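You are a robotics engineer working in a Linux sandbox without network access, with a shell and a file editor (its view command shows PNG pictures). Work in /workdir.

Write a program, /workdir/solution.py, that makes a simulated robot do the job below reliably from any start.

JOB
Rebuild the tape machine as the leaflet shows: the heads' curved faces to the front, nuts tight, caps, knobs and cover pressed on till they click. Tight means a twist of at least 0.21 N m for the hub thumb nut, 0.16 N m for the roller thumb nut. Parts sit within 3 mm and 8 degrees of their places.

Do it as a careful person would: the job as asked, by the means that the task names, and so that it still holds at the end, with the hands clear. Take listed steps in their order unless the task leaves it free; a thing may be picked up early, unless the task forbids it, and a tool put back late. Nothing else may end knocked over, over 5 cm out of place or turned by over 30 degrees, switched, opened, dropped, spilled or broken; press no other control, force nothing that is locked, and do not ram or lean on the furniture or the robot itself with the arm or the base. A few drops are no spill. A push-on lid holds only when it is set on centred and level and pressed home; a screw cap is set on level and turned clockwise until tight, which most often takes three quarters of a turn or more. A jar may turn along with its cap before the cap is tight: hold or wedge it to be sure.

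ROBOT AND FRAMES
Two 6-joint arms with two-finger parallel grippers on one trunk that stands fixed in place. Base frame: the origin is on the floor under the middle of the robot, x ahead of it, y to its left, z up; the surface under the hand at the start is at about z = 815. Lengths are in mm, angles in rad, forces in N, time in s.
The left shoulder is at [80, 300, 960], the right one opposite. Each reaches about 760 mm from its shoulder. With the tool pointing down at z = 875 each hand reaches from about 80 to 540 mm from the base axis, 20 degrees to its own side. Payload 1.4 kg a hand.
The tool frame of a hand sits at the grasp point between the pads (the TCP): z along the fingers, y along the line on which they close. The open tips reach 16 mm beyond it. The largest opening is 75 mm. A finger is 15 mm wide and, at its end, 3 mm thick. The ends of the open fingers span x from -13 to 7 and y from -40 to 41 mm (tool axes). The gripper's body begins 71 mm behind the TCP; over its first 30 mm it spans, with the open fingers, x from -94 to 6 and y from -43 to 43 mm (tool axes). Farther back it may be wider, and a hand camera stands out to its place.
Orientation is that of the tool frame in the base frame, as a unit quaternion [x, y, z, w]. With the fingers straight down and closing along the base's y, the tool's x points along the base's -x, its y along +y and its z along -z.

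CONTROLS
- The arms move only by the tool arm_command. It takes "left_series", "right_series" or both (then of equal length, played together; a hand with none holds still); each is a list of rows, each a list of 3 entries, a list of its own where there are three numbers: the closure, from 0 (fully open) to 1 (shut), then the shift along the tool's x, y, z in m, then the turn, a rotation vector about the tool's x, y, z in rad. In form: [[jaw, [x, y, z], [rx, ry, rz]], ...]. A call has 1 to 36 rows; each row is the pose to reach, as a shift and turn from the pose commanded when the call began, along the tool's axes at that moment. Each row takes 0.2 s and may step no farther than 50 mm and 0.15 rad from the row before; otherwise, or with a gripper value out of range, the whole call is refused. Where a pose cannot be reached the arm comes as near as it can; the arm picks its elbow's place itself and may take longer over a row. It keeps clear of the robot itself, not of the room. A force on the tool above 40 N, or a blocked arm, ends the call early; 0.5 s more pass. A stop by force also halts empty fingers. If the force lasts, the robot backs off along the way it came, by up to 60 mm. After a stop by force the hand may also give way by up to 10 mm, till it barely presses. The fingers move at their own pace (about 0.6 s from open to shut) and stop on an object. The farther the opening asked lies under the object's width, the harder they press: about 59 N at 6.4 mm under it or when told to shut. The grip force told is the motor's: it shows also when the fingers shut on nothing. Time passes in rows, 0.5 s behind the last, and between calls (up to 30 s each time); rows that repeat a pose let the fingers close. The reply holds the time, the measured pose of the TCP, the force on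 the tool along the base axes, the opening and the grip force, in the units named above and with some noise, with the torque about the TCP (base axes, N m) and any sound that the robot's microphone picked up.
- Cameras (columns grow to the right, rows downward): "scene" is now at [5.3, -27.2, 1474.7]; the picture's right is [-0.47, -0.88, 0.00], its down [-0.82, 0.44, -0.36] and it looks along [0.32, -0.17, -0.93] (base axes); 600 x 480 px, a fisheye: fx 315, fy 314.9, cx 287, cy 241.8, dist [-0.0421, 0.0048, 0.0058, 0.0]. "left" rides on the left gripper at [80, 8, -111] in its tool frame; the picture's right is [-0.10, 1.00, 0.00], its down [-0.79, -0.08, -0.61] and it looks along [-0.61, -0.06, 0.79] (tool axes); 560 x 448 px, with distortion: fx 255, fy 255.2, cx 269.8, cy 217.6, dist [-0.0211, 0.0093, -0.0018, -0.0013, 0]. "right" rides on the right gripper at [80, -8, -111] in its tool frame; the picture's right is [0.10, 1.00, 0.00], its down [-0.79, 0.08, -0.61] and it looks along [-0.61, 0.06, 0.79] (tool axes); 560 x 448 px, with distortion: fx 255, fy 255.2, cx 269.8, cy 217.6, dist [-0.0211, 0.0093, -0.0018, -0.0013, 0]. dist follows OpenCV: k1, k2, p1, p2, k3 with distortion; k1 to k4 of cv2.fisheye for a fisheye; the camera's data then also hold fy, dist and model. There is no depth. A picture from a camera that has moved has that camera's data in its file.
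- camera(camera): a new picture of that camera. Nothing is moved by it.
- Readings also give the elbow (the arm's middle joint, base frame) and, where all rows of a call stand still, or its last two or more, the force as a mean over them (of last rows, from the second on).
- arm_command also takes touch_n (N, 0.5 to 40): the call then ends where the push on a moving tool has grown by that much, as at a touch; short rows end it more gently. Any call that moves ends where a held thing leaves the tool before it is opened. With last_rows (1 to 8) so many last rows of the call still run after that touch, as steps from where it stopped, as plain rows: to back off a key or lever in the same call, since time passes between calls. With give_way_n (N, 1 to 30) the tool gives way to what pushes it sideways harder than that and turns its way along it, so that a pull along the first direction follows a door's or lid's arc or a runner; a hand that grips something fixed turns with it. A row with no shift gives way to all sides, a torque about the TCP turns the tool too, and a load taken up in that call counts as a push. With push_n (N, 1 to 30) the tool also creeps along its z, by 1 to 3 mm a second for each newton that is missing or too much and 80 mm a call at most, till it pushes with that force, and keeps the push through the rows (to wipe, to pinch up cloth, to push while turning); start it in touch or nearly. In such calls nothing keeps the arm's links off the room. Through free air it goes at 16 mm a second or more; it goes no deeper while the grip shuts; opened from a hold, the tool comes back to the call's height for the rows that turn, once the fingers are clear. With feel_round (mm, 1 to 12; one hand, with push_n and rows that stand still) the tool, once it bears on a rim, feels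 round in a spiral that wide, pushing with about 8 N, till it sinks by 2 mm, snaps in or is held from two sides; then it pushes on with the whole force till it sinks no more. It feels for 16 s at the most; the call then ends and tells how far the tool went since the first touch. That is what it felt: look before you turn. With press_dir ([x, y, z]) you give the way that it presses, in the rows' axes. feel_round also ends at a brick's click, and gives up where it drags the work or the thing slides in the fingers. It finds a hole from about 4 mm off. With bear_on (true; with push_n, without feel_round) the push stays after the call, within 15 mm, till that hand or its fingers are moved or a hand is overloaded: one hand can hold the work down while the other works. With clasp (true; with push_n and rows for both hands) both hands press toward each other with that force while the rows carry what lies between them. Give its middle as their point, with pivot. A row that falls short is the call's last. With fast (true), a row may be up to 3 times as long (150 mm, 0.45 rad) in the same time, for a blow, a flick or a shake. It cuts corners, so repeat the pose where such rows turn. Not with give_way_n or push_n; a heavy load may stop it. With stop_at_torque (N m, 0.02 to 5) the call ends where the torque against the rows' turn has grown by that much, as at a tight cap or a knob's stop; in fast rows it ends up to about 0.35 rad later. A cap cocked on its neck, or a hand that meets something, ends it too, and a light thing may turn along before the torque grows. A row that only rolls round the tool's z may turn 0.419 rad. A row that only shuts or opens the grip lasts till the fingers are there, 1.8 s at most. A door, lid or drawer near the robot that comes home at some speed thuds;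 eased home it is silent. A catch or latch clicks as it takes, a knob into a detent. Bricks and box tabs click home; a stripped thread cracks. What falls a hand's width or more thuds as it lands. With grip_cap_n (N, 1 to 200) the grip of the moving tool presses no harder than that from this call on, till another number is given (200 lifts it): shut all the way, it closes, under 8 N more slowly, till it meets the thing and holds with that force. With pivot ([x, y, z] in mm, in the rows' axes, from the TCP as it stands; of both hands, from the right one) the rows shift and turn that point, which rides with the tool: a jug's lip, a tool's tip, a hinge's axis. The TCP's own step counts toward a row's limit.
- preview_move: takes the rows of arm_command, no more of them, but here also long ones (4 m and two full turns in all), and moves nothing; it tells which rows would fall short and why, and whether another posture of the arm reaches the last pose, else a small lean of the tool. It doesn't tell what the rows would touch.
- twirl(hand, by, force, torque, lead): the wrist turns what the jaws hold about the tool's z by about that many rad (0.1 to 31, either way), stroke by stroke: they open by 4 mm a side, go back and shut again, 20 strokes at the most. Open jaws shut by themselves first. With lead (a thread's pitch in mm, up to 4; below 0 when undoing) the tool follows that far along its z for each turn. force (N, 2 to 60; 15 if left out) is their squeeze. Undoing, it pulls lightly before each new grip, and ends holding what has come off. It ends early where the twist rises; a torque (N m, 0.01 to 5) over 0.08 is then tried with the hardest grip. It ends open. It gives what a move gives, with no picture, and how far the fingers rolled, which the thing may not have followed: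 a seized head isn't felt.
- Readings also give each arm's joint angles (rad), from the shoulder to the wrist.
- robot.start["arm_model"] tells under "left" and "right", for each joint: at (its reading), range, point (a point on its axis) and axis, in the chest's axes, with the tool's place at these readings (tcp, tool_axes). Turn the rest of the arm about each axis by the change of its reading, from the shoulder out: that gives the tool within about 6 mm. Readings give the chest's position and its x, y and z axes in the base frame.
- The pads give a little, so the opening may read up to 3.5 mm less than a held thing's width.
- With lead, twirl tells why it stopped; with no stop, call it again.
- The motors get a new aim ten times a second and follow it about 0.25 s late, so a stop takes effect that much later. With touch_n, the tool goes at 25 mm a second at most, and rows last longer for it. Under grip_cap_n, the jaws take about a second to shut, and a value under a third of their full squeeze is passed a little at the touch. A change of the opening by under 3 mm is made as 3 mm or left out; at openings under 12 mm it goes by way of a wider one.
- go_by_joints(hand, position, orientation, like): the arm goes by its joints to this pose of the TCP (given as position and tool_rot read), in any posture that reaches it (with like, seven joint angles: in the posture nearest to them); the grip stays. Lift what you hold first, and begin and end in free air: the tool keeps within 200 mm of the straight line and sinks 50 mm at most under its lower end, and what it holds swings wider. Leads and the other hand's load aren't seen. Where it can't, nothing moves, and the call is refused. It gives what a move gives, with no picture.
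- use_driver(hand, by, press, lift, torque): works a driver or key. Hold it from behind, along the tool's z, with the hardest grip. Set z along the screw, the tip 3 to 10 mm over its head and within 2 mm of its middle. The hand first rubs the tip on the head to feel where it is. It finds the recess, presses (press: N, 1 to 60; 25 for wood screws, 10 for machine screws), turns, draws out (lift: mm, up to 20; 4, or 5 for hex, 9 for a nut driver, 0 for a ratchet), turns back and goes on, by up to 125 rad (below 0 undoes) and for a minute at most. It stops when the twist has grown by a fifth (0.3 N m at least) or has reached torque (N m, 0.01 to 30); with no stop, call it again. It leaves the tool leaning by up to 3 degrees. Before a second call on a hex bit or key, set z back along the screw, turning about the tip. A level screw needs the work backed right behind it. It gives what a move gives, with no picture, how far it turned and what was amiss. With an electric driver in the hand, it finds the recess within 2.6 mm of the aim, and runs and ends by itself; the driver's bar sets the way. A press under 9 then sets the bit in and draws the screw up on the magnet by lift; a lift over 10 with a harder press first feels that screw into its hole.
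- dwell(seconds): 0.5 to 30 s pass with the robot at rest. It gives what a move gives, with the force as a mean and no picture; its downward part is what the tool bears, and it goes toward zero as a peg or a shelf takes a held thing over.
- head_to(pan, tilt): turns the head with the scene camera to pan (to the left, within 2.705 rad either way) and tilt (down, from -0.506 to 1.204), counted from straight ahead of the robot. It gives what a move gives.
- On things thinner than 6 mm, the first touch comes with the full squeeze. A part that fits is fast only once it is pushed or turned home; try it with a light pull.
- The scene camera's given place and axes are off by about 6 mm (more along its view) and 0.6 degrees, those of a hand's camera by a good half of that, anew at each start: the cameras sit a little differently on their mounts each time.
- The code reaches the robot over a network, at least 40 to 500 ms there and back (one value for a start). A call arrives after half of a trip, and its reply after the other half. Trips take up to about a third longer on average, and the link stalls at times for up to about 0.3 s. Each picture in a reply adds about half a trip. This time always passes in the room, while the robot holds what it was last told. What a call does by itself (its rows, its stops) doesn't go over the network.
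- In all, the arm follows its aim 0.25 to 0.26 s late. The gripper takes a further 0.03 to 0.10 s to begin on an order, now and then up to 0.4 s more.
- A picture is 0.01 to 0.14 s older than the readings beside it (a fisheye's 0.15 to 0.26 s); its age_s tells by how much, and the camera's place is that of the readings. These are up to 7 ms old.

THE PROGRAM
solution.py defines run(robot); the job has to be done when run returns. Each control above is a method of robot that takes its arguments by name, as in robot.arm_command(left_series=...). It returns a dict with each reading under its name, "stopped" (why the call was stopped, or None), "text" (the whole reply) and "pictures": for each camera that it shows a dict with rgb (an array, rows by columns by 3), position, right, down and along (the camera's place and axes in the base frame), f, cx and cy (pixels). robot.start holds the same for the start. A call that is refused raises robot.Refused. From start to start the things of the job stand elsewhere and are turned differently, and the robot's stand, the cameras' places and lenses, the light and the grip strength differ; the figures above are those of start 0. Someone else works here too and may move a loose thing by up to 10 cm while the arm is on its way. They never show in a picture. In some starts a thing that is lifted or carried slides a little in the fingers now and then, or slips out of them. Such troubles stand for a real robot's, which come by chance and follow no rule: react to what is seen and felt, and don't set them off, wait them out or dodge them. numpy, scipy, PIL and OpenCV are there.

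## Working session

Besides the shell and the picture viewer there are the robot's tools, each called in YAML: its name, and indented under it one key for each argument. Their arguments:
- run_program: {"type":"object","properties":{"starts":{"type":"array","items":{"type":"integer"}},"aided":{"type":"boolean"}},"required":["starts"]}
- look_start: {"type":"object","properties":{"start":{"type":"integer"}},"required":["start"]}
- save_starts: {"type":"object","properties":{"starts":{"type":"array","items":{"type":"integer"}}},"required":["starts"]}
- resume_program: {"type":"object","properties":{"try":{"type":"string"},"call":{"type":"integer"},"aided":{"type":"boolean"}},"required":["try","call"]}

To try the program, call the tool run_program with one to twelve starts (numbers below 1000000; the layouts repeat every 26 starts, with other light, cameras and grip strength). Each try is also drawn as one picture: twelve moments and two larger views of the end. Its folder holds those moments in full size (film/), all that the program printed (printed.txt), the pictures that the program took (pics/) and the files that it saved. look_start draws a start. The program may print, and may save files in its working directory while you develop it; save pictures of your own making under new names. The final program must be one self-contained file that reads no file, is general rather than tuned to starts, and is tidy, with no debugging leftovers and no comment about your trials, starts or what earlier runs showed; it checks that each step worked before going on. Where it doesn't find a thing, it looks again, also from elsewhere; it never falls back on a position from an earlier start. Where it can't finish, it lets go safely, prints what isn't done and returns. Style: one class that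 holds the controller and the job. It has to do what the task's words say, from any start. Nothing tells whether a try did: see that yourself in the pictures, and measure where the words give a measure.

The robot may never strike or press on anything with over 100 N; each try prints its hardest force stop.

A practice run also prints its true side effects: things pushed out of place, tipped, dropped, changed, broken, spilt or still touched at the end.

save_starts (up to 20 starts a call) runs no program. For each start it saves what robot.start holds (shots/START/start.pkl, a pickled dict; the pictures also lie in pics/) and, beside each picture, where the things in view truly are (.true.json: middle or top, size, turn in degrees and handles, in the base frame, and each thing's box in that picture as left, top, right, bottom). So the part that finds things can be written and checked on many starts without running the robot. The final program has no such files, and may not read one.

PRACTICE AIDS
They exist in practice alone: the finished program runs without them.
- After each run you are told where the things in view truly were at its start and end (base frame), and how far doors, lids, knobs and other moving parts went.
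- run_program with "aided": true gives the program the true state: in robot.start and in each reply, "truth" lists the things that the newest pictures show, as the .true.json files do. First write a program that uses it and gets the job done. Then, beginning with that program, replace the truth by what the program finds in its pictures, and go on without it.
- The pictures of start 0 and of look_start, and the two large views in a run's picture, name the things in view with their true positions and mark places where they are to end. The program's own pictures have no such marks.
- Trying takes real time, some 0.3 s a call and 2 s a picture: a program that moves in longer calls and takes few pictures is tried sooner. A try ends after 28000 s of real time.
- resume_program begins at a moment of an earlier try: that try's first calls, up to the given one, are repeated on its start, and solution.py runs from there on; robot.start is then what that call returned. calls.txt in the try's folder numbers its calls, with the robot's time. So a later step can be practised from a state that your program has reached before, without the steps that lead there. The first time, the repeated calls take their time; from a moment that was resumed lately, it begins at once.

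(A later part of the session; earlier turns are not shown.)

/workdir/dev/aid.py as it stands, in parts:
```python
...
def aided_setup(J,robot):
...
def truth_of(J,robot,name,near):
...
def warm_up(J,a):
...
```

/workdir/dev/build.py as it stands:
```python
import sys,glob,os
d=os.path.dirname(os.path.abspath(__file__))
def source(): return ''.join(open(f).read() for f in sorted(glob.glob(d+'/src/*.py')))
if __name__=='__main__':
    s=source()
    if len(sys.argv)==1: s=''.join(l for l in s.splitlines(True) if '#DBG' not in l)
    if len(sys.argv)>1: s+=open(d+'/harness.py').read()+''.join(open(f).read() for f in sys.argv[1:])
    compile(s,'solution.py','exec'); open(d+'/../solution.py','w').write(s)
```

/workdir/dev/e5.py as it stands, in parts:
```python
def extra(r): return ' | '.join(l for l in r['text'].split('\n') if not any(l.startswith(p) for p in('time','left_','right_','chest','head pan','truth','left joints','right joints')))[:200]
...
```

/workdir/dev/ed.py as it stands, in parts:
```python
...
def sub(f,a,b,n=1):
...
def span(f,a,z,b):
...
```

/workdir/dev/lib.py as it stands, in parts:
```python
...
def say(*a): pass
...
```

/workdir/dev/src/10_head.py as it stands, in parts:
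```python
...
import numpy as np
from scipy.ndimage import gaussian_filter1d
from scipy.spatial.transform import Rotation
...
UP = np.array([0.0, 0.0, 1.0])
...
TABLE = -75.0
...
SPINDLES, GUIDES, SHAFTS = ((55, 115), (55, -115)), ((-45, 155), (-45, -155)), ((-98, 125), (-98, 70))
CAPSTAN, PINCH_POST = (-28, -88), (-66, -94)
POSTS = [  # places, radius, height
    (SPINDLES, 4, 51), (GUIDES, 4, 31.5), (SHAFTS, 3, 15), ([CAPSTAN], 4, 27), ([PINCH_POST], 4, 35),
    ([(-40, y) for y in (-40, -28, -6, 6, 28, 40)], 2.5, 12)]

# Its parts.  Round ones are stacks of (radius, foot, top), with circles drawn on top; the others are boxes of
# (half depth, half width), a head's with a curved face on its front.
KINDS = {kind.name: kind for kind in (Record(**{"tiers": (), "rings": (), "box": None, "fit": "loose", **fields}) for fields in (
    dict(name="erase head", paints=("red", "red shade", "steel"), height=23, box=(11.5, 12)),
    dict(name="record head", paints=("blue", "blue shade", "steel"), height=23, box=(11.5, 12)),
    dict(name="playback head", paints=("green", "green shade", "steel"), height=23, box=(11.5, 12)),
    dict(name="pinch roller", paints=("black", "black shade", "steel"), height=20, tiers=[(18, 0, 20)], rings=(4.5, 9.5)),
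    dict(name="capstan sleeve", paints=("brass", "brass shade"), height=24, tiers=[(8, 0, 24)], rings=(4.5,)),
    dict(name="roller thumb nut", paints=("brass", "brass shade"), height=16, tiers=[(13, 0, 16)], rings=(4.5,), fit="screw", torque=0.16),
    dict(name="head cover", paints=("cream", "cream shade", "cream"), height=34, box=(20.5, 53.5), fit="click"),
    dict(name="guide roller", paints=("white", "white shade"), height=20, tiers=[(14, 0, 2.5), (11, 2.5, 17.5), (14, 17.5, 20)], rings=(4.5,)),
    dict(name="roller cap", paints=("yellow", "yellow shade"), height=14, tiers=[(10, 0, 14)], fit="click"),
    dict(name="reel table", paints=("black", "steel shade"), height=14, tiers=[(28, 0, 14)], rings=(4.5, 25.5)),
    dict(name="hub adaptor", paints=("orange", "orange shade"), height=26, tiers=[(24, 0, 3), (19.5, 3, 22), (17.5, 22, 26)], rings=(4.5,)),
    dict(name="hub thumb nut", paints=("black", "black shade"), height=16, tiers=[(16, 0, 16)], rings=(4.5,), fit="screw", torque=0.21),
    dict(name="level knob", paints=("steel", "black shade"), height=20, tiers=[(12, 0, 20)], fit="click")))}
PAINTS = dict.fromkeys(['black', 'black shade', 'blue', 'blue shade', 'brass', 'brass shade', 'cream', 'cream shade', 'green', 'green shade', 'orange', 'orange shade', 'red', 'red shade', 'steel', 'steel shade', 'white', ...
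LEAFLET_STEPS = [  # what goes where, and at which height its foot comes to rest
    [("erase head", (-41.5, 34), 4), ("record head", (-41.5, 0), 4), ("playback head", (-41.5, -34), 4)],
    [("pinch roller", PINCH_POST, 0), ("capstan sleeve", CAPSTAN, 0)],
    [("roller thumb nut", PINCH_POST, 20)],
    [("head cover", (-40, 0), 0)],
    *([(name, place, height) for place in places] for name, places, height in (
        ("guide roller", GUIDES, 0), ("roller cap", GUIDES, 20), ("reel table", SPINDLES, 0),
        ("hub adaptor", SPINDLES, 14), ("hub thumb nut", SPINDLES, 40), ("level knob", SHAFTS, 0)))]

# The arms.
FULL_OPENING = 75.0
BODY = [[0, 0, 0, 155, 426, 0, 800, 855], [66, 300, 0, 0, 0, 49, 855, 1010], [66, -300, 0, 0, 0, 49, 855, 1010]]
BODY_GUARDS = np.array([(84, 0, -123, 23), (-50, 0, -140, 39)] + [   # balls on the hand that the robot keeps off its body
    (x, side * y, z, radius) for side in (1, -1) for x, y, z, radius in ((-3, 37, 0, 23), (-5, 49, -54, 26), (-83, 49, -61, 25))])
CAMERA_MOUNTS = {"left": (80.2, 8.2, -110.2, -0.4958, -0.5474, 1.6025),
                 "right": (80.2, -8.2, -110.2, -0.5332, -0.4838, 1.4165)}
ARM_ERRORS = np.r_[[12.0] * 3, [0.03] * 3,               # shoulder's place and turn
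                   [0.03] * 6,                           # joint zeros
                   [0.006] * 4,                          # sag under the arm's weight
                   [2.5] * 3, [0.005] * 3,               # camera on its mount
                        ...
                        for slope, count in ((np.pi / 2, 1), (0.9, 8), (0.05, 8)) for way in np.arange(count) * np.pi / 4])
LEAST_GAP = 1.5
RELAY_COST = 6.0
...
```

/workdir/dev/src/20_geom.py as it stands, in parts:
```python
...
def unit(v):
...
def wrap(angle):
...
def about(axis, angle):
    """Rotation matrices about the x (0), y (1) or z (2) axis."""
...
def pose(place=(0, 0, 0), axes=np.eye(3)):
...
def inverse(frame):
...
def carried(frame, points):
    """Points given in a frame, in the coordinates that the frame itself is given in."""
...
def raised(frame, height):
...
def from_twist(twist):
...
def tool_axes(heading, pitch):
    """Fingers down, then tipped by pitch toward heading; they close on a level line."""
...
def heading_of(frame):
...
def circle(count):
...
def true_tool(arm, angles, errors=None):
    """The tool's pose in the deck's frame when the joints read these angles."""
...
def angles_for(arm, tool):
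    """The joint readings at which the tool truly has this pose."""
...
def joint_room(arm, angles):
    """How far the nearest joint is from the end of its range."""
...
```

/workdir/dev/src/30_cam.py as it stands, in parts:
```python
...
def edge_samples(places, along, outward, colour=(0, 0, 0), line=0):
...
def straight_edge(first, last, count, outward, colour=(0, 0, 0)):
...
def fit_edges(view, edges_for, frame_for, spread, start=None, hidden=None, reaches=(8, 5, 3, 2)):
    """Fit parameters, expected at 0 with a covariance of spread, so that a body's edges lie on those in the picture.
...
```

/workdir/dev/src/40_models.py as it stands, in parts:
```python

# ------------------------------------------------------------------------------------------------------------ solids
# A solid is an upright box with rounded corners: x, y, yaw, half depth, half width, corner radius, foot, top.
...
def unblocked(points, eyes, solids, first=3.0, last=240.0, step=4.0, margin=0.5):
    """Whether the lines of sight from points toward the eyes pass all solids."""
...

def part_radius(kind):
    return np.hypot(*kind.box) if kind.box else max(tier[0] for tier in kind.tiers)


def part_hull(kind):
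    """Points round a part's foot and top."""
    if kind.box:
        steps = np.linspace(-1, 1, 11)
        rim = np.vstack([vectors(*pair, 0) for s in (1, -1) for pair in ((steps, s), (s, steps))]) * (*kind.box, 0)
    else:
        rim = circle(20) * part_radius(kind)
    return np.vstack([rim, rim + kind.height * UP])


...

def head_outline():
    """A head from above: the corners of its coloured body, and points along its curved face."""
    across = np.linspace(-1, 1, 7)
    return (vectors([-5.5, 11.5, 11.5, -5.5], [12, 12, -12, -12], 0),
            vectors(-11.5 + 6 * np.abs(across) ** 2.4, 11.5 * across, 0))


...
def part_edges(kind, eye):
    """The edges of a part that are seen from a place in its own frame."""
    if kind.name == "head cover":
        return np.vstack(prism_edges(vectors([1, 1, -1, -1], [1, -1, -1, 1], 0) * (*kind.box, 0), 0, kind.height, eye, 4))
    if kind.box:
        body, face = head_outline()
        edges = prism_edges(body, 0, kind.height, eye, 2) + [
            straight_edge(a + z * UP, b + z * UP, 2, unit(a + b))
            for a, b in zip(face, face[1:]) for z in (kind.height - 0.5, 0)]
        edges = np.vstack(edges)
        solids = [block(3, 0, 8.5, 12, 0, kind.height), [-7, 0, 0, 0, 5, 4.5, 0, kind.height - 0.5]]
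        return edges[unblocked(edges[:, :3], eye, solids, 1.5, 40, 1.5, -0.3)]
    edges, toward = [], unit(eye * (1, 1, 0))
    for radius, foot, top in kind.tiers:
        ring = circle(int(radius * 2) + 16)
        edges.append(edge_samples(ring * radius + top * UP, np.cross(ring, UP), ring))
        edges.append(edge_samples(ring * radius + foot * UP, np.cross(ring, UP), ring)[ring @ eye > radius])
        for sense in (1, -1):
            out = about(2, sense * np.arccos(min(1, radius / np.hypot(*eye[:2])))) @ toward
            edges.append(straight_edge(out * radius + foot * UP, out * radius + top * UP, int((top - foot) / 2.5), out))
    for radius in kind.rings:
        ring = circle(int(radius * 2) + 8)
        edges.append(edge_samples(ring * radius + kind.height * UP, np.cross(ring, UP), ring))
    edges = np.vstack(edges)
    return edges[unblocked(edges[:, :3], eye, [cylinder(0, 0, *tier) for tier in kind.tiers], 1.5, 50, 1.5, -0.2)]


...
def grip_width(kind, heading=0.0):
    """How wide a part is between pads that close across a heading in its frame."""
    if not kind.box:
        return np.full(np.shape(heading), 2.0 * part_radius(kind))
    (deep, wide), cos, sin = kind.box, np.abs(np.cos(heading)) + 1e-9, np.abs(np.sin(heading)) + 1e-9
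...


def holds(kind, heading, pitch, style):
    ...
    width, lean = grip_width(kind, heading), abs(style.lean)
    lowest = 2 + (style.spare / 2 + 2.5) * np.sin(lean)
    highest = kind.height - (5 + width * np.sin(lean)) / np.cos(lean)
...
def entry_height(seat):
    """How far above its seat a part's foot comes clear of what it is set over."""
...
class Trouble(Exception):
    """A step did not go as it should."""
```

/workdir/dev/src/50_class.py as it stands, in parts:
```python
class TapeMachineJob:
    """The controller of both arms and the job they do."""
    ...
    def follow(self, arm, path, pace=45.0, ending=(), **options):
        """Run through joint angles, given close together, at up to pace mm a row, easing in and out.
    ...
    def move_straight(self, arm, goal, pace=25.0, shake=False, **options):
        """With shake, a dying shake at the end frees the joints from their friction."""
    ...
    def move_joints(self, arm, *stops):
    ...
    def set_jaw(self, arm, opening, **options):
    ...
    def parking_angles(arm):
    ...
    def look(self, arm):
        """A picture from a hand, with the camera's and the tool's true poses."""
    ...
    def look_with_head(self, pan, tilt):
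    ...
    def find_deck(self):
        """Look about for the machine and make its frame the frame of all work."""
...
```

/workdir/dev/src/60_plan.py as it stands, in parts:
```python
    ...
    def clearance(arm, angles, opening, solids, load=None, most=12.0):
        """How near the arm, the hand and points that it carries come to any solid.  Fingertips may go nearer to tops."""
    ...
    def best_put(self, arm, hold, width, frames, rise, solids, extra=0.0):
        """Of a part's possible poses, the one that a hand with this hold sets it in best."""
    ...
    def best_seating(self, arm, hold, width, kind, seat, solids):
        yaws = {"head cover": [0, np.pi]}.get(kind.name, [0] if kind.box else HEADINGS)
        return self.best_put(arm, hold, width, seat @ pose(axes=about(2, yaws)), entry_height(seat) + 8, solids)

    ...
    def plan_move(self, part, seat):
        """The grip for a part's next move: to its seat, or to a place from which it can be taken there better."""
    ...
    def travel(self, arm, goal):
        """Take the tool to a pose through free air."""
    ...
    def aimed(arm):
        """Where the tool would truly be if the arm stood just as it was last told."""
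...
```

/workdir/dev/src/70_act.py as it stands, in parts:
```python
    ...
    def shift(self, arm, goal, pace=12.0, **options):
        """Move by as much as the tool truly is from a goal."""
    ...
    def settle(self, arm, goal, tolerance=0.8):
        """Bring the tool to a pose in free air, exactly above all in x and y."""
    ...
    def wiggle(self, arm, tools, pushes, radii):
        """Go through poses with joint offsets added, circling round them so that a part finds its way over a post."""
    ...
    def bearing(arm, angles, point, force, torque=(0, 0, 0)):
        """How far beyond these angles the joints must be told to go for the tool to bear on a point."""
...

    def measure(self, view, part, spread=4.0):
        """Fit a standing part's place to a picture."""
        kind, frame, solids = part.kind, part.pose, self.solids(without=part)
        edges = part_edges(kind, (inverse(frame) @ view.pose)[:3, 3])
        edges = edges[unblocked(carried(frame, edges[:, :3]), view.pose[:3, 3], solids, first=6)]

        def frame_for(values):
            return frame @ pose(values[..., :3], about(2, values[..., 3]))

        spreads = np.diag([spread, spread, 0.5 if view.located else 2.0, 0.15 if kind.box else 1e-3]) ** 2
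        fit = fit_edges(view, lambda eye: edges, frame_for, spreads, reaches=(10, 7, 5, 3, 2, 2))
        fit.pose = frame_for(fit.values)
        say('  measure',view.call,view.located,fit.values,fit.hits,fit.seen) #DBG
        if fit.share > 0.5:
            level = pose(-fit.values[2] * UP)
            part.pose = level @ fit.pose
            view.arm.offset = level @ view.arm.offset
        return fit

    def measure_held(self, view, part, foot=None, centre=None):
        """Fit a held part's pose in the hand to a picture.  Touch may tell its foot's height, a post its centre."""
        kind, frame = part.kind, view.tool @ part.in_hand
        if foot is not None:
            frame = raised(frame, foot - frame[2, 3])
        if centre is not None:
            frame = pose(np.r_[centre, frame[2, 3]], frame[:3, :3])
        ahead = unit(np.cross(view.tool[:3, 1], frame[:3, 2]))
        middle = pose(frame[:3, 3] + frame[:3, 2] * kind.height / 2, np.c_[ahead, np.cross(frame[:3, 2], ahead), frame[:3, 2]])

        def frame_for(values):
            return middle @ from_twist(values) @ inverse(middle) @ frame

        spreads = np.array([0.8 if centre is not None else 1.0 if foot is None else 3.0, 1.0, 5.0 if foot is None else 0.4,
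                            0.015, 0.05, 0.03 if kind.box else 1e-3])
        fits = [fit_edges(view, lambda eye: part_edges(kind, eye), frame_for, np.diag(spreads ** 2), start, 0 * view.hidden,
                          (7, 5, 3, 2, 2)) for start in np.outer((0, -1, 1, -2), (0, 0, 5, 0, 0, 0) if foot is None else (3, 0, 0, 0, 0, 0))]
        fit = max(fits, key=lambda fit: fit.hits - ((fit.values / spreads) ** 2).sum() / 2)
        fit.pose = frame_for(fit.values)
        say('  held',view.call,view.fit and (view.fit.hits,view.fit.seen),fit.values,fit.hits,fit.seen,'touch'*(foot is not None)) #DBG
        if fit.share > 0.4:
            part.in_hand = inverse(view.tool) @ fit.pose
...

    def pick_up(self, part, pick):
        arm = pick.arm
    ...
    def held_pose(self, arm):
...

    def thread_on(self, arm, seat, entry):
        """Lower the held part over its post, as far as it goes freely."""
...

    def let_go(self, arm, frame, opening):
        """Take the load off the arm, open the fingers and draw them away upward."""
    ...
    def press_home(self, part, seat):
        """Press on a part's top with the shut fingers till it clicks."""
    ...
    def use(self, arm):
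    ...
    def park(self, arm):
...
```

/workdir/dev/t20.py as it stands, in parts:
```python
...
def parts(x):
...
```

View /workdir/dev/m.png

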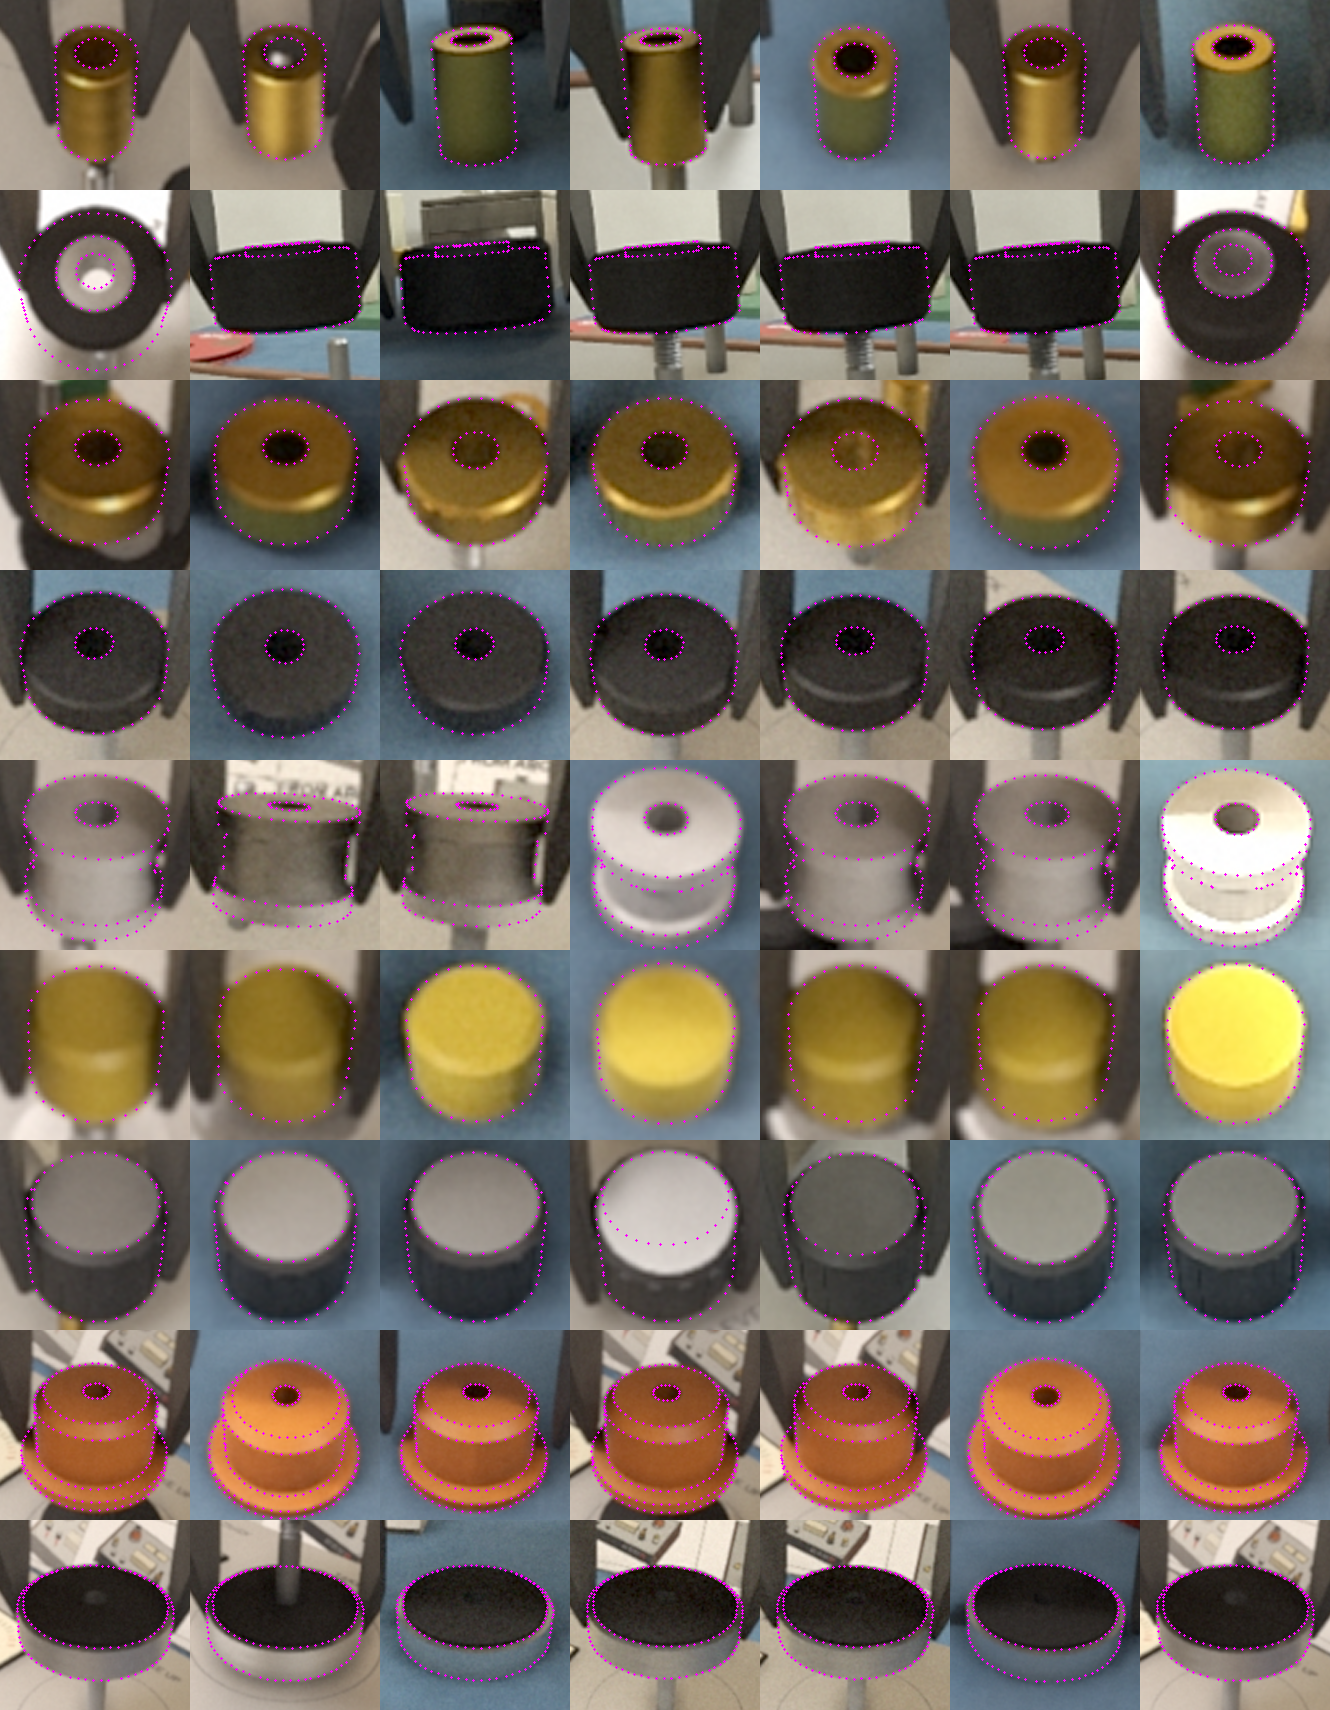

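```bash
cd /workdir/dev; python3 - <<'E'
from ed import *
f='src/10_head.py'
span(f,"POSTS = [","PAINTS =",'''POSTS = [  # places, radius, height
    (SPINDLES, 4, 50), (GUIDES, 4, 30), (SHAFTS, 3, 15), ([CAPSTAN], 4, 26), ([PINCH_POST], 4, 32),
    ([(-41, y) for y in (-40, -28, -6, 6, 28, 40)], 2.5, 13)]


def round_kind(name, paints, fit, *outline, grip=None, floor=0.0, torque=0.0):
    """A turned part.  Its outline runs from foot to top, as (radius, height, 1 where a crease shows)."""
    radius, height = np.max(outline, 0)[:2]
    profile = np.array([(0, 0, 0), *outline, (outline[-1][0], height - 3, 0) if outline[-1][0] < 5 else (0, height, 0)], float)
    return Record(name=name, paints=paints, fit=fit, profile=profile, box=None, radius=float(radius), height=float(height),
                  grip=grip or 2.0 * radius, floor=floor, torque=torque)


def box_kind(name, paints, fit, deep, wide, height):
    return Record(name=name, paints=paints, fit=fit, box=(deep, wide), radius=np.hypot(deep, wide), height=height, floor=0.0)


# Its parts.  A head has its curved face toward its own -x.
KINDS = {kind.name: kind for kind in (
    box_kind("erase head", ("red", "red shade", "steel"), "loose", 11.5, 12, 23),
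    box_kind("record head", ("blue", "blue shade", "steel"), "loose", 11.5, 12, 23),
    box_kind("playback head", ("green", "green shade", "steel"), "loose", 11.5, 12, 23),
    box_kind("head cover", ("cream", "cream shade", "cream"), "click", 20.5, 53.5, 34),
    round_kind("pinch roller", ("black", "black shade", "steel"), "loose",
               (16, 0, 0), (18, 2, 0), (18, 18, 0), (16, 20, 0), (9.3, 20, 1), (4.2, 20, 1)),
    round_kind("capstan sleeve", ("brass", "brass shade"), "loose",
               (7.6, 0, 0), (8, 0.4, 0), (8, 23.6, 0), (7.6, 24, 0), (4.05, 24, 1)),
    round_kind("roller thumb nut", ("brass", "brass shade"), "screw",
               (8, 0, 0), (8, 4.5, 0), (12.6, 4.5, 0), (13, 4.9, 0), (13, 14.8, 0), (11.8, 16, 0), (4.05, 16, 1), torque=0.16),
    round_kind("guide roller", ("white", "white shade"), "loose",
               (14, 0, 0), (14, 4, 1), (12.35, 5.5, 0), (12.35, 14.5, 0), (14, 16, 0), (14, 20, 1), (4.1, 20, 1)),
    round_kind("roller cap", ("yellow", "yellow shade"), "click", (9.7, 0, 0), (10, 0.3, 0), (10, 12.5, 0), (8.8, 14, 0)),
    round_kind("reel table", ("black", "steel shade"), "loose",
               (27, 0, 0), (28, 1, 0), (28, 12.3, 0), (25.8, 12.3, 1), (25.8, 14, 0)),
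    round_kind("hub adaptor", ("orange", "orange shade"), "loose",
               (24, 0, 0), (24, 3.5, 1), (19, 3.5, 1), (19, 22.6, 1), (16, 26, 1), (4.05, 26, 1), grip=38.0, floor=4.0),
    round_kind("hub thumb nut", ("black", "black shade"), "screw",
               (9, 0, 0), (9, 4.6, 0), (15.5, 4.6, 0), (16, 5.1, 0), (16, 14.5, 0), (14.5, 16, 0), (4.1, 16, 1), torque=0.21),
    round_kind("level knob", ("steel", "black shade"), "click", (11.5, 0, 0), (12, 0.5, 0), (12, 17.5, 0), (10.55, 20, 1)))}
''')
sub(f,"LEAST_GAP = 1.5","SEARCH_SPOTS = np.stack(np.meshgrid(*[np.linspace(-8, 8, 65)] * 2, indexing=\"ij\"), -1)\nLEAST_GAP = 1.5")
sub(f,"import gaussian_filter1d","import gaussian_filter, gaussian_filter1d")
f='src/40_models.py'
span(f,"def part_radius","def part_hull","")
span(f,"    edges, toward = [], unit(eye","# -----------------------------------------------------------------------------------------------------------",'''    return turned_edges(kind.profile, eye)


def turned_edges(profile, eye):
    """The outline and the creases of a turned part that are seen from a place."""
    radii, heights, creases = profile.T
    normals, edges = unit(np.c_[np.diff(heights), -np.diff(radii)]), []
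    for i in range(1, len(profile) - 1):
        ring = circle(int(radii[i] * 2.2) + 10)
        below, above = ((ring @ eye - radii[i]) * out + (eye[2] - heights[i]) * up > 0 for out, up in normals[i - 1:i + 1])
        ring = ring[(below != above) | (below & (creases[i] > 0))]
        edges.append(edge_samples(ring * radii[i] + heights[i] * UP, np.cross(ring, UP), ring))
        for sense in (1, -1) if radii[i] == radii[i + 1] and heights[i + 1] > heights[i] + 2 else ():
            out = about(2, sense * np.arccos(min(1, radii[i] / np.hypot(*eye[:2])))) @ unit(eye * (1, 1, 0))
            edges.append(straight_edge(out * radii[i] + heights[i] * UP, out * radii[i] + heights[i + 1] * UP,
                                       int((heights[i + 1] - heights[i]) / 2), out))
    edges, outer = np.vstack(edges), slice(1, np.argmax(heights) + 1)
    rays = edges[:, None, :3] + unit(eye - edges[:, :3])[:, None] * np.arange(1.0, 50)[:, None]
    girth = np.interp(rays[..., 2], (heights + 1e-6 * np.arange(len(heights)))[outer], radii[outer], 0, 0)
    return edges[(np.hypot(rays[..., 0], rays[..., 1]) > girth - 0.15).all(1)]


''')
sub(f,"2.0 * part_radius(kind))","kind.grip)")
sub(f,"    lowest = 2 + (style","    lowest = kind.floor + 2 + (style")
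import re,glob
for g in glob.glob('src/*.py')+['lib.py','t31.py','t33.py']:
    s=open(g).read(); s=re.sub(r'part_radius\((KINDS\[n\]|[\w.]+)\)',r'\1.radius',s); open(g,'w').write(s)
f='src/70_act.py'
span(f,"    def measure(self","    def pick_up",'''    def measure(self, view, part, spread=4.0):
        """Fit a standing part's place to a picture."""
        kind, frame, solids = part.kind, part.pose, self.solids(without=part)
        edges = part_edges(kind, (inverse(frame) @ view.pose)[:3, 3])
        edges = edges[unblocked(carried(frame, edges[:, :3]), view.pose[:3, 3], solids, first=6)]

        def frame_for(values):
            return frame @ pose(values[..., :3], about(2, values[..., 3]))

        spreads = np.diag([spread, spread, 0.4 if view.located else 1.0, 0.15 if kind.box else 1e-3, SIZE_DOUBT]) ** 2
        fit = fit_edges(view, lambda eye: edges, lambda values: swollen(frame_for(values), kind, values[..., 4]), spreads,
                        reaches=(10, 7, 5, 3, 2, 2))
        fit.pose = frame_for(fit.values)
        say('  measure',view.call,view.located,fit.values,fit.hits,fit.seen) #DBG
        if fit.share > 0.5:
            level = pose(-fit.values[2] * UP)
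            part.pose = level @ fit.pose
            view.arm.offset = level @ view.arm.offset
        return fit

    def measure_held(self, view, part):
        """Fit a held part's pose in the hand to a picture.  It sits as it was gripped, unless that fits clearly worse."""
        kind, frame = part.kind, view.tool @ part.in_hand
        ahead = unit(np.cross(view.tool[:3, 1], frame[:3, 2]))
        middle = pose(frame[:3, 3] + frame[:3, 2] * kind.height / 2, np.c_[ahead, np.cross(frame[:3, 2], ahead), frame[:3, 2]])

        def frame_for(values):
            return middle @ from_twist(values[..., :6]) @ inverse(middle) @ frame

        def fitted(spreads, start=None):
            return fit_edges(view, lambda eye: part_edges(kind, eye), lambda values: swollen(frame_for(values), kind, values[..., 6]),
                             np.diag([*spreads, 0.03 if kind.box else 1e-3, SIZE_DOUBT]) ** 2, start, 0 * view.hidden, (6, 4, 3, 2, 2))

        fit = fitted((1.2, 1.0, 1.0, 0.008, 0.01))
        fit.shifted = False
        if fit.share < 0.85 or np.linalg.norm(fit.values[:3]) > 2.5:
            other = max((fitted((1.5, 1.0, 7.0, 0.015, 0.03 + abs(tilt)), (0, 0, drop, 0, tilt, 0, 0))
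                         for drop in (0, -4, -8, -12) for tilt in (0, 0.25, -0.25)), key=lambda fit: fit.hits)
            if other.hits > fit.hits + 0.06 * fit.seen or other.hits > 0.95 * fit.hits and other.values[2] < -3:
                fit, fit.shifted = other, True
        fit.pose = frame_for(fit.values)
        say('  held',view.call,view.fit and (view.fit.hits,view.fit.seen),fit.values[:3],(fit.values[3:]*100).round(1),fit.hits,fit.seen,'SHIFTED'*fit.shifted) #DBG
        return fit

''')
span(f,"    def thread_on","    def let_go",'''    def thread_on(self, arm, seat):
        """Find the post with the held part, touch by touch, and slide the part down it as far as it goes freely.

        The camera judges distance worst, so the doubt about the part's place is longest along its line of sight.
        Each touch that finds no hole rules out the spot where it landed.
        """
        part, entry, chances = arm.load, entry_height(seat), None

        def place():
            return (self.held_pose(arm) - seat)[:3, 3]

        for _ in range(4):
            view = self.look(arm)
            fit = self.measure_held(view, part)
            if chances is None or fit.shifted:
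                part.in_hand, target = inverse(view.tool) @ fit.pose, np.zeros(2)
                sight = unit((fit.pose - view.pose)[:3, 3])[:2]
                doubt = np.linalg.inv(0.6 ** 2 * np.eye(2) + 1.5 ** 2 * np.outer(sight, sight))
                chances = (1 + np.einsum("xyi,ij,xyj->xy", SEARCH_SPOTS, doubt, SEARCH_SPOTS) / 4) ** -3
            self.settle(arm, pose((*target, entry + 4)) @ seat @ inverse(part.in_hand))
            hover, drop = self.aimed(arm), place()[2] - entry
            push = self.bearing(arm, arm.angles, self.held_pose(arm)[:3, 3], -UP)
            for _ in range(6):
                self.wiggle(arm, raised(hover, -drop * np.array([0, 0, 0.4, 0.8, 1, 1, 1, 1, 1, 1, 1, 1])),
                            np.outer([0, 0, 0, 0, 0.4, 0.9, 1.4, 2, 2.5, 3, 3.5, 3.5], push), np.r_[[0] * 5, [1.2] * 6, 0])
                landed = place()
                say('  peck',target,landed-entry*UP,arm.force) #DBG
                if landed[2] < entry - 4:
                    count = 4 + int(entry / 5)
                    self.wiggle(arm, raised(hover, -drop - np.linspace(0, entry, count + 1)[1:]), np.outer([3.5] * count, push),
                                np.r_[[1.5] * (count - 1), 0])
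                    say('  home',place(),arm.force) #DBG
                    return True
                self.move_straight(arm, hover, 15)
                if landed[2] > entry + 3.5:
                    break
                chances *= 1 - 0.9 * np.exp(-(np.linalg.norm(SEARCH_SPOTS - landed[:2], axis=2) / 1.1) ** 4)
                target = SEARCH_SPOTS.reshape(-1, 2)[np.argmax(gaussian_filter(chances, 2.5))]
                hover = pose((*target - landed[:2], 0)) @ hover
        return False

    def tighten(self, arm, seat):
        """Turn the held nut clockwise, stroke by stroke, till it is tight."""
        part, solids = arm.load, self.solids()
        axis = pose(self.held_pose(arm)[:3, 3])
        turns = np.arange(-18, 19) / 20
        for stroke in range(40):
            tool = raised(true_tool(arm, arm.angles), -4) if stroke == 0 else raised(tool, min(0, true_tool(arm, arm.angles)[2, 3] - 4 - tool[2, 3]) * 0)
            centre = pose(carried(tool, part.in_hand[None, :3, 3])[0])
            path = angles_for(arm, centre @ pose(axes=about(2, turns)) @ inverse(centre) @ tool)
            barred = np.flatnonzero((joint_room(arm, path) < 0.05) | (self.clearance(arm, path, part.kind.grip + 8, solids) < -3))
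            first, last = max([-1, *barred[barred < 18]]) + 1, min([37, *barred[barred > 18]]) - 1
            if stroke:
                self.set_jaw(arm, part.kind.grip + 8)
                self.follow(arm, path[first:last + 1], 28)
                self.set_jaw(arm, 0)
            h0=heading_of(arm.reading) #DBG
            reply = self.follow(arm, path[first:last if stroke else 19][::-1], 14, stop_at_torque=0.2)
            say('  turn',stroke,wrap(h0-heading_of(arm.reading)).round(2),(self.held_pose(arm)-seat)[:3,3],'lag',wrap(heading_of(arm.reading)-heading_of(arm.aim)).round(3),reply[arm.hand+'_moment'],arm.force,reply['stopped'] and 'STOP',extra(reply)[-30:]*('heard' in reply['text'])) #DBG
            if reply["stopped"]:
                return True
        return False

''')
sub('src/10_head.py',"LEAST_GAP = 1.5","SIZE_DOUBT = 0.008\nLEAST_GAP = 1.5")
sub('src/40_models.py',"def head_outline",'''def swollen(frame, kind, share):
    """A part's pose, with its size changed about its middle: outlines never show a size quite truly."""
    share = np.asarray(share)[..., None]
    return frame @ pose(-share * UP * kind.height / 2, (1 + share[..., None]) * np.eye(3))


def head_outline''')
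f='src/60_plan.py'
sub(f,'''        return self.best_put(arm, hold, width, seat @ pose(axes=about(2, yaws)), entry_height(seat) + 8, solids)''','''        grazing = (max(0.0, np.arccos(-hold[2, 2].clip(-1, 1)) * np.sign(-hold[2, 0] or 1) * SIGN - 0.4) / 0.16) ** 2
        return self.best_put(arm, hold, width, seat @ pose(axes=about(2, yaws)), entry_height(seat) + 8, solids, grazing)''')
sub(f,"np.arccos(-hold[2, 2].clip(-1, 1)) * np.sign(-hold[2, 0] or 1) * SIGN","np.arctan2(-hold[2, 0], -hold[2, 2])")
E
cat > e7.py <<'E'
def refind(J,robot,p):
    for a in J.arms.values(): J.park(a)
    b=carried(J.deck,p.pose[None,:3,3])[0]
    J.look_with_head(np.arctan2(b[1],b[0]),1.0)
    c=[t for t in robot.last.get('truth',[]) if t['name']==p.kind.name and t['centre'][2]<790]
    if not c: return False
    t=min(c,key=lambda t:np.linalg.norm(t['centre']-b)); p.pose=pose((*(t['centre']-J.true_deck)[:2],TABLE),about(2,np.radians(t['yaw']+90))); say('  refound',p.pose[:2,3]); return True
def one(J,robot,name,seat):
    p=min([p for p in J.parts if p.kind.name==name and not p.seated],key=lambda p:np.linalg.norm(p.pose[:3,3]-seat[:3,3]))
    for attempt in range(4):
        pl=J.plan_move(p,seat); say('==',name,robot.t,len(robot.log),pl.direct,pl.pick and (pl.pick.arm.hand,round(pl.pick.cost,1),round(pl.cost,1),'pitch',np.arctan2(-pl.pick.hold[2,0],-pl.pick.hold[2,2]).round(2)))
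        if not pl.pick: return False
        a=pl.pick.arm; J.use(a); a.jaw=pl.pick.opening; J.travel(a,pose(pl.pick.out)@p.pose@pl.pick.hold); J.look(a)
        t=truth_of(J,robot,name,p.pose[:3,3])
        if t is not None and np.linalg.norm(t[0][:2])>8: refind(J,robot,p); continue
        old=p.pose; J.pick_up(p,pl.pick); hold=inverse(p.in_hand)
        if a.opening<5:
            p.in_hand=a.load=None; J.set_jaw(a,pl.pick.opening); refind(J,robot,p); continue
        H=entry_height(seat) if pl.direct else 4
        S=J.best_seating(a,pl.pick.hold,pl.pick.width,p.kind,seat,J.solids()).frame if pl.direct else pl.frame
        J.travel(a,raised(S@hold,H+10))
        if a.opening<5: say('DROPPED'); p.in_hand=a.load=None; J.parts.remove(p); return False
        if pl.direct:
            if not J.thread_on(a,S): say('GAVE UP'); raise Trouble('gave up')
            v=J.look(a); f=J.measure_held(v,p); say('  seated',(f.pose-S)[:3,3],truth_of(J,robot,name,S[:3,3]))
        else: J.shift(a,raised(S,-2)@hold)
        if pl.direct and p.kind.fit=='screw':
            J.tighten(a,S); c=pose(J.held_pose(a)[:3,3]); c=inverse(a.offset)@c; c=pose(c[:3,3])
            for k in range(12 if name[0]=='h' and S[1,3]>0 or robot.start['truth'][0]['centre'][0]%2 else 3):
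                h0=heading_of(a.reading); r=J.move_straight(a,c@pose(axes=about(2,-.02*(1+k//4)))@inverse(c)@J.aimed(a))
                say('  more',wrap(h0-heading_of(a.reading)).round(3),'lag',wrap(heading_of(a.reading)-heading_of(a.aim)).round(3),r[a.hand+'_moment'],extra(r))
            J.follow(a,a.angles[None])
        J.let_go(a,S,pl.pick.width+8); p.seated=pl.direct; p.moves+=1
        v=J.look(a); f=J.measure(v,p,2); p.pose=S if pl.direct else p.pose; say('  after',f.values[:3],f.hits,f.seen,truth_of(J,robot,name,S[:3,3]))
        if pl.direct and p.kind.fit=='click': J.press_home(p,S); J.look(J.working); say('  pressed',truth_of(J,robot,name,S[:3,3]))
        if pl.direct: return True
def experiment(robot):
    J=TapeMachineJob(robot)
    for a in J.arms.values(): J.move_joints(a,J.parking_angles(a))
    J.find_deck(); aided_setup(J,robot)
    for a in J.arms.values(): warm_up(J,a); J.park(a)
    bad=[]
    for step in LEAFLET_STEPS:
        for name,place,z in step:
            if any(np.hypot(*np.subtract(place,b))<(50 if name=='head cover' else 5) for b in bad): continue
            if not one(J,robot,name,pose((*place,z))): bad.append(place)
    for a in J.arms.values(): J.park(a)
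    J.look_with_head(np.arctan2(*J.deck[1::-1,3]),1.0)
E
cat > /tmp/c.py <<'E'
from lib import *
print(tool_axes(0,0.3).round(2), np.arctan2(-tool_axes(0,.3)[2,0],-tool_axes(0,.3)[2,2]))
for k in KINDS.values(): print(k.name,len(part_edges(k,np.array([100.,0,100]))),end='; ')
E
PYTHONPATH=. python3 /tmp/c.py && python3 build.py aid.py e7.py && echo built
```

```text
Traceback (most recent call last):
  File "/tmp/c.py", line 1, in <module>
    from lib import *
  File "/workdir/dev/lib.py", line 4, in <module>
    exec(compile(build.source(),'src','exec'))
    ~~~~^^^^^^^^^^^^^^^^^^^^^^^^^^^^^^^^^^^^^^
  File "src", line 9, in <module>
ModuleNotFoundError: No module named 'cv2'
```

```bash
cd /workdir/dev; cp /tmp/c.py c.py; python3 c.py && python3 build.py aid.py e7.py && echo built
```

```text
[[-0.96  0.    0.3 ]
 [ 0.    1.    0.  ]
 [-0.3   0.   -0.96]] 0.3
erase head 88; record head 88; playback head 88; head cover 117; pinch roller 112; capstan sleeve 66; roller thumb nut 63; guide roller 139; roller cap 43; reel table 147; hub adaptor 209; hub thumb nut 70; level knob 72; built
```

run_program:
  starts: [12,13,14,15]
  aided: true

```text
start 12: the program ran to its end; ended at 429 s after 186 calls; force stops 0; side effects: tm pinch nut is still touched; picture: runs/020_start12/film.png
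truly, at the start (base frame, mm): reel table middle [493.0, 375.0, 747.0], turned 57.0 degrees; hub adaptor middle [649.0, 175.0, 753.0], turned -111.0 degrees; guide roller middle [629.0, -32.0, 750.0], turned -158.0 degrees; reel table middle [621.0, -342.0, 747.0], turned 124.0 degrees; hub adaptor middle [280.0, -529.0, 753.0], turned -133.0 degrees; guide roller middle [638.0, -131.0, 750.0], turned 64.0 degrees; erase head middle [355.0, 247.0, 751.0], turned -8.0 degrees; record head middle [294.0, 196.0, 751.0], turned -146.0 degrees; playback head middle [391.0, 181.0, 751.0], turned -129.0 degrees; capstan sleeve middle [497.0, 175.0, 752.0], turned -121.0 degrees; pinch roller middle [263.0, -261.0, 750.0], turned 117.0 degrees; hub thumb nut middle [566.0, 143.0, 748.0], turned -102.0 degrees; roller cap middle [355.0, 334.0, 747.0], turned -33.0 degrees; level knob middle [488.0, 256.0, 750.0], turned -88.0 degrees; hub thumb nut middle [529.0, -336.0, 748.0], turned -5.0 degrees; roller cap middle [385.0, -479.0, 747.0], turned -136.0 degrees
truly, at the end (base frame, mm): reel table middle [493.0, 375.0, 747.0], turned 57.0 degrees; hub adaptor middle [649.0, 175.0, 753.0], turned -111.0 degrees; guide roller middle [629.0, -32.0, 750.0], turned -158.0 degrees; hub adaptor middle [280.0, -529.0, 753.0], turned -133.0 degrees; guide roller middle [638.0, -131.0, 750.0], turned 64.0 degrees; erase head middle [382.0, -44.0, 831.0], turned -89.0 degrees; record head middle [376.0, -79.0, 836.0], turned -88.0 degrees; playback head middle [382.0, -112.0, 831.0], turned -90.0 degrees; capstan sleeve middle [397.0, -166.0, 827.0], turned 176.0 degrees; pinch roller middle [359.0, -172.0, 825.0], turned -52.0 degrees; hub thumb nut middle [566.0, 143.0,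 748.0], turned -102.0 degrees; roller cap middle [355.0, 334.0, 747.0], turned -33.0 degrees; level knob middle [488.0, 256.0, 750.0], turned -88.0 degrees; hub thumb nut middle [529.0, -336.0, 748.0], turned -5.0 degrees; roller cap middle [385.0, -479.0, 747.0], turned -136.0 degrees; level knob middle [428.0, -360.0, 750.0], turned -75.0 degrees
).round(3),reply[arm.hand+'_moment'],arm.force,reply['stopped'] and 'STOP',extra(reply)[-30:]*('heard' in reply['text'])) #DBG
                                                                                                                                                                                                                                    ^^^^^
NameError: name 'extra' is not defined

start 13: the program ran to its end; ended at 282 s after 139 calls; force stops 0; side effects: tm playback head is still touched; picture: runs/020_start13/film.png
truly, at the start (base frame, mm): reel table middle [724.0, 388.0, 747.0], turned 163.0 degrees; hub adaptor middle [271.0, 533.0, 753.0], turned -53.0 degrees; guide roller middle [249.0, 211.0, 750.0], turned 110.0 degrees; reel table middle [628.0, -258.0, 747.0], turned -72.0 degrees; hub adaptor middle [495.0, -254.0, 753.0], turned 9.0 degrees; guide roller middle [574.0, -186.0, 750.0], turned 71.0 degrees; erase head middle [249.0, 331.0, 751.0], turned -104.0 degrees; record head middle [356.0, 445.0, 751.0], turned -127.0 degrees; playback head middle [326.0, 362.0, 751.0], turned -143.0 degrees; capstan sleeve middle [270.0, 422.0, 752.0], turned 77.0 degrees; pinch roller middle [282.0, 50.0, 750.0], turned -105.0 degrees; hub thumb nut middle [433.0, 404.0, 748.0], turned -109.0 degrees; roller cap middle [480.0, 531.0, 747.0], turned -82.0 degrees;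 level knob middle [429.0, 497.0, 750.0], turned -100.0 degrees; hub thumb nut middle [480.0, -181.0, 748.0], turned -77.0 degrees; roller cap middle [364.0, -220.0, 747.0], turned -31.0 degrees
truly, at the end (base frame, mm): reel table middle [724.0, 388.0, 747.0], turned 163.0 degrees; guide roller middle [249.0, 211.0, 750.0], turned 110.0 degrees; reel table middle [628.0, -258.0, 747.0], turned -72.0 degrees; hub adaptor middle [495.0, -254.0, 753.0], turned 9.0 degrees; guide roller middle [574.0, -186.0, 750.0], turned 71.0 degrees; erase head middle [383.0, 156.0, 831.0], turned -90.0 degrees; record head middle [382.0, 122.0, 831.0], turned -90.0 degrees; playback head middle [384.0, 85.0, 842.0], turned -92.0 degrees; capstan sleeve middle [270.0, 422.0, 752.0], turned 77.0 degrees; pinch roller middle [282.0, 50.0, 750.0], turned -105.0 degrees; hub thumb nut middle [433.0, 404.0, 748.0], turned -109.0 degrees; level knob middle [429.0, 497.0, 750.0], turned -100.0 degrees; hub thumb nut middle [480.0, -181.0, 748.0], turned -77.0 degrees; roller cap middle [364.0, -220.0, 747.0], turned -31.0 degrees; level knob middle [328.0, -268.0, 750.0], turned -78.0 degrees; head cover middle [301.0, -168.0, 757.0], turned -85.0 degrees
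experiment(lg)
    ~~~~~~~~~~^^^^
  File "solution.py", line 1375, in experiment
    if not one(J,robot,name,pose((*place,z))): bad.append(place)
           ~~~^^^^^^^^^^^^^^^^^^^^^^^^^^^^^^^
  File "solution.py", line 1353, in one
    if not J.thread_on(a,S): say('GAVE UP'); raise Trouble('gave up')
                                             ^^^^^^^^^^^^^^^^^^^^^^^^
<run_path>.Trouble: gave up

start 14: the program ran to its end; ended at 464 s after 220 calls; force stops 0; side effects: tm pinch nut is still touched; picture: runs/020_start14/film.png
truly, at the start (base frame, mm): reel table middle [701.0, 257.0, 747.0], turned 85.0 degrees; hub adaptor middle [401.0, 534.0, 753.0], turned -30.0 degrees; guide roller middle [382.0, 372.0, 750.0], turned 127.0 degrees; reel table middle [650.0, -159.0, 747.0], turned -112.0 degrees; hub adaptor middle [476.0, -487.0, 753.0], turned 9.0 degrees; guide roller middle [598.0, -334.0, 750.0], turned -125.0 degrees; erase head middle [457.0, 385.0, 751.0], turned -72.0 degrees; record head middle [302.0, 265.0, 751.0], turned -78.0 degrees; playback head middle [435.0, 300.0, 751.0], turned -73.0 degrees; capstan sleeve middle [391.0, 300.0, 752.0], turned 21.0 degrees; pinch roller middle [313.0, -4.0, 750.0], turned -124.0 degrees; roller cap middle [610.0, 449.0, 747.0], turned -121.0 degrees; level knob middle [423.0, 463.0, 750.0], turned -55.0 degrees; hub thumb nut middle [538.0, -240.0, 748.0], turned -110.0 degrees; roller cap middle [465.0, -229.0, 747.0], turned -37.0 degrees; level knob middle [316.0, -317.0, 750.0], turned -12.0 degrees
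truly, at the end (base frame, mm): reel table middle [701.0, 257.0, 747.0], turned 85.0 degrees; hub adaptor middle [401.0, 534.0, 753.0], turned -30.0 degrees; guide roller middle [382.0, 372.0, 750.0], turned 127.0 degrees; reel table middle [650.0, -159.0, 747.0], turned -112.0 degrees; hub adaptor middle [476.0, -487.0, 753.0], turned 9.0 degrees; guide roller middle [598.0, -334.0, 750.0], turned -125.0 degrees; erase head middle [432.0, 56.0, 831.0], turned -89.0 degrees; record head middle [432.0, 22.0, 831.0], turned -89.0 degrees; playback head middle [432.0, -12.0, 831.0], turned -89.0 degrees; capstan sleeve middle [447.0, -66.0, 827.0], turned 0.0 degrees; pinch roller middle [409.0, -72.0, 825.0], turned 169.0 degrees; hub thumb nut middle [524.0, 307.0, 748.0], turned 69.0 degrees; level knob middle [423.0, 463.0, 750.0], turned -55.0 degrees; hub thumb nut middle [538.0, -240.0, 748.0], turned -110.0 degrees; roller cap middle [465.0, -229.0, 747.0], turned -37.0 degrees; level knob middle [316.0, -317.0, 750.0], turned -12.0 degrees
experiment(lg)
    ~~~~~~~~~~^^^^
  File "solution.py", line 1375, in experiment
    if not one(J,robot,name,pose((*place,z))): bad.append(place)
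           ~~~^^^^^^^^^^^^^^^^^^^^^^^^^^^^^^^
  File "solution.py", line 1353, in one
    if not J.thread_on(a,S): say('GAVE UP'); raise Trouble('gave up')
                                             ^^^^^^^^^^^^^^^^^^^^^^^^
<run_path>.Trouble: gave up

start 15: the program ran to its end; ended at 419 s after 191 calls; force stops 0; side effects: tm pinch nut is still touched; picture: runs/020_start15/film.png
truly, at the start (base frame, mm): reel table middle [597.0, 113.0, 747.0], turned -162.0 degrees; hub adaptor middle [362.0, 515.0, 753.0], turned -156.0 degrees; guide roller middle [297.0, 415.0, 750.0], turned -66.0 degrees; reel table middle [614.0, -218.0, 747.0], turned 154.0 degrees; hub adaptor middle [473.0, -475.0, 753.0], turned -14.0 degrees; guide roller middle [516.0, -273.0, 750.0], turned 100.0 degrees; erase head middle [359.0, 345.0, 751.0], turned 26.0 degrees; record head middle [294.0, 296.0, 751.0], turned -57.0 degrees; playback head middle [261.0, 152.0, 751.0], turned -169.0 degrees; pinch roller middle [280.0, -68.0, 750.0], turned -24.0 degrees; hub thumb nut middle [524.0, 299.0, 748.0], turned -116.0 degrees; roller cap middle [505.0, 364.0, 747.0], turned -62.0 degrees; level knob middle [470.0, 284.0, 750.0], turned 88.0 degrees; hub thumb nut middle [418.0, -222.0, 748.0], turned -124.0 degrees; roller cap middle [349.0, -419.0, 747.0], turned -61.0 degrees; level knob middle [260.0, -362.0, 750.0], turned -64.0 degrees
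truly, at the end (base frame, mm): reel table middle [597.0, 113.0, 747.0], turned -162.0 degrees; hub adaptor middle [362.0, 515.0, 753.0], turned -156.0 degrees; guide roller middle [297.0, 415.0, 750.0], turned -66.0 degrees; reel table middle [614.0, -218.0, 747.0], turned 154.0 degrees; hub adaptor middle [473.0, -475.0, 753.0], turned -14.0 degrees; guide roller middle [516.0, -273.0, 750.0], turned 100.0 degrees; erase head middle [383.0, 56.0, 831.0], turned -89.0 degrees; record head middle [382.0, 22.0, 831.0], turned -90.0 degrees; playback head middle [382.0, -12.0, 831.0], turned -91.0 degrees; capstan sleeve middle [397.0, -66.0, 827.0], turned -136.0 degrees; pinch roller middle [359.0, -72.0, 825.0], turned 17.0 degrees; hub thumb nut middle [524.0, 299.0, 748.0], turned -116.0 degrees; level knob middle [470.0, 284.0, 750.0], turned 88.0 degrees; hub thumb nut middle [418.0, -222.0, 748.0], turned -124.0 degrees; roller cap middle [349.0, -419.0, 747.0], turned -61.0 degrees; level knob middle [260.0, -362.0, 750.0], turned -64.0 degrees
).round(3),reply[arm.hand+'_moment'],arm.force,reply['stopped'] and 'STOP',extra(reply)[-30:]*('heard' in reply['text'])) #DBG
                                                                                                                                                                                                                                    ^^^^^
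NameError: name 'extra' is not defined
```

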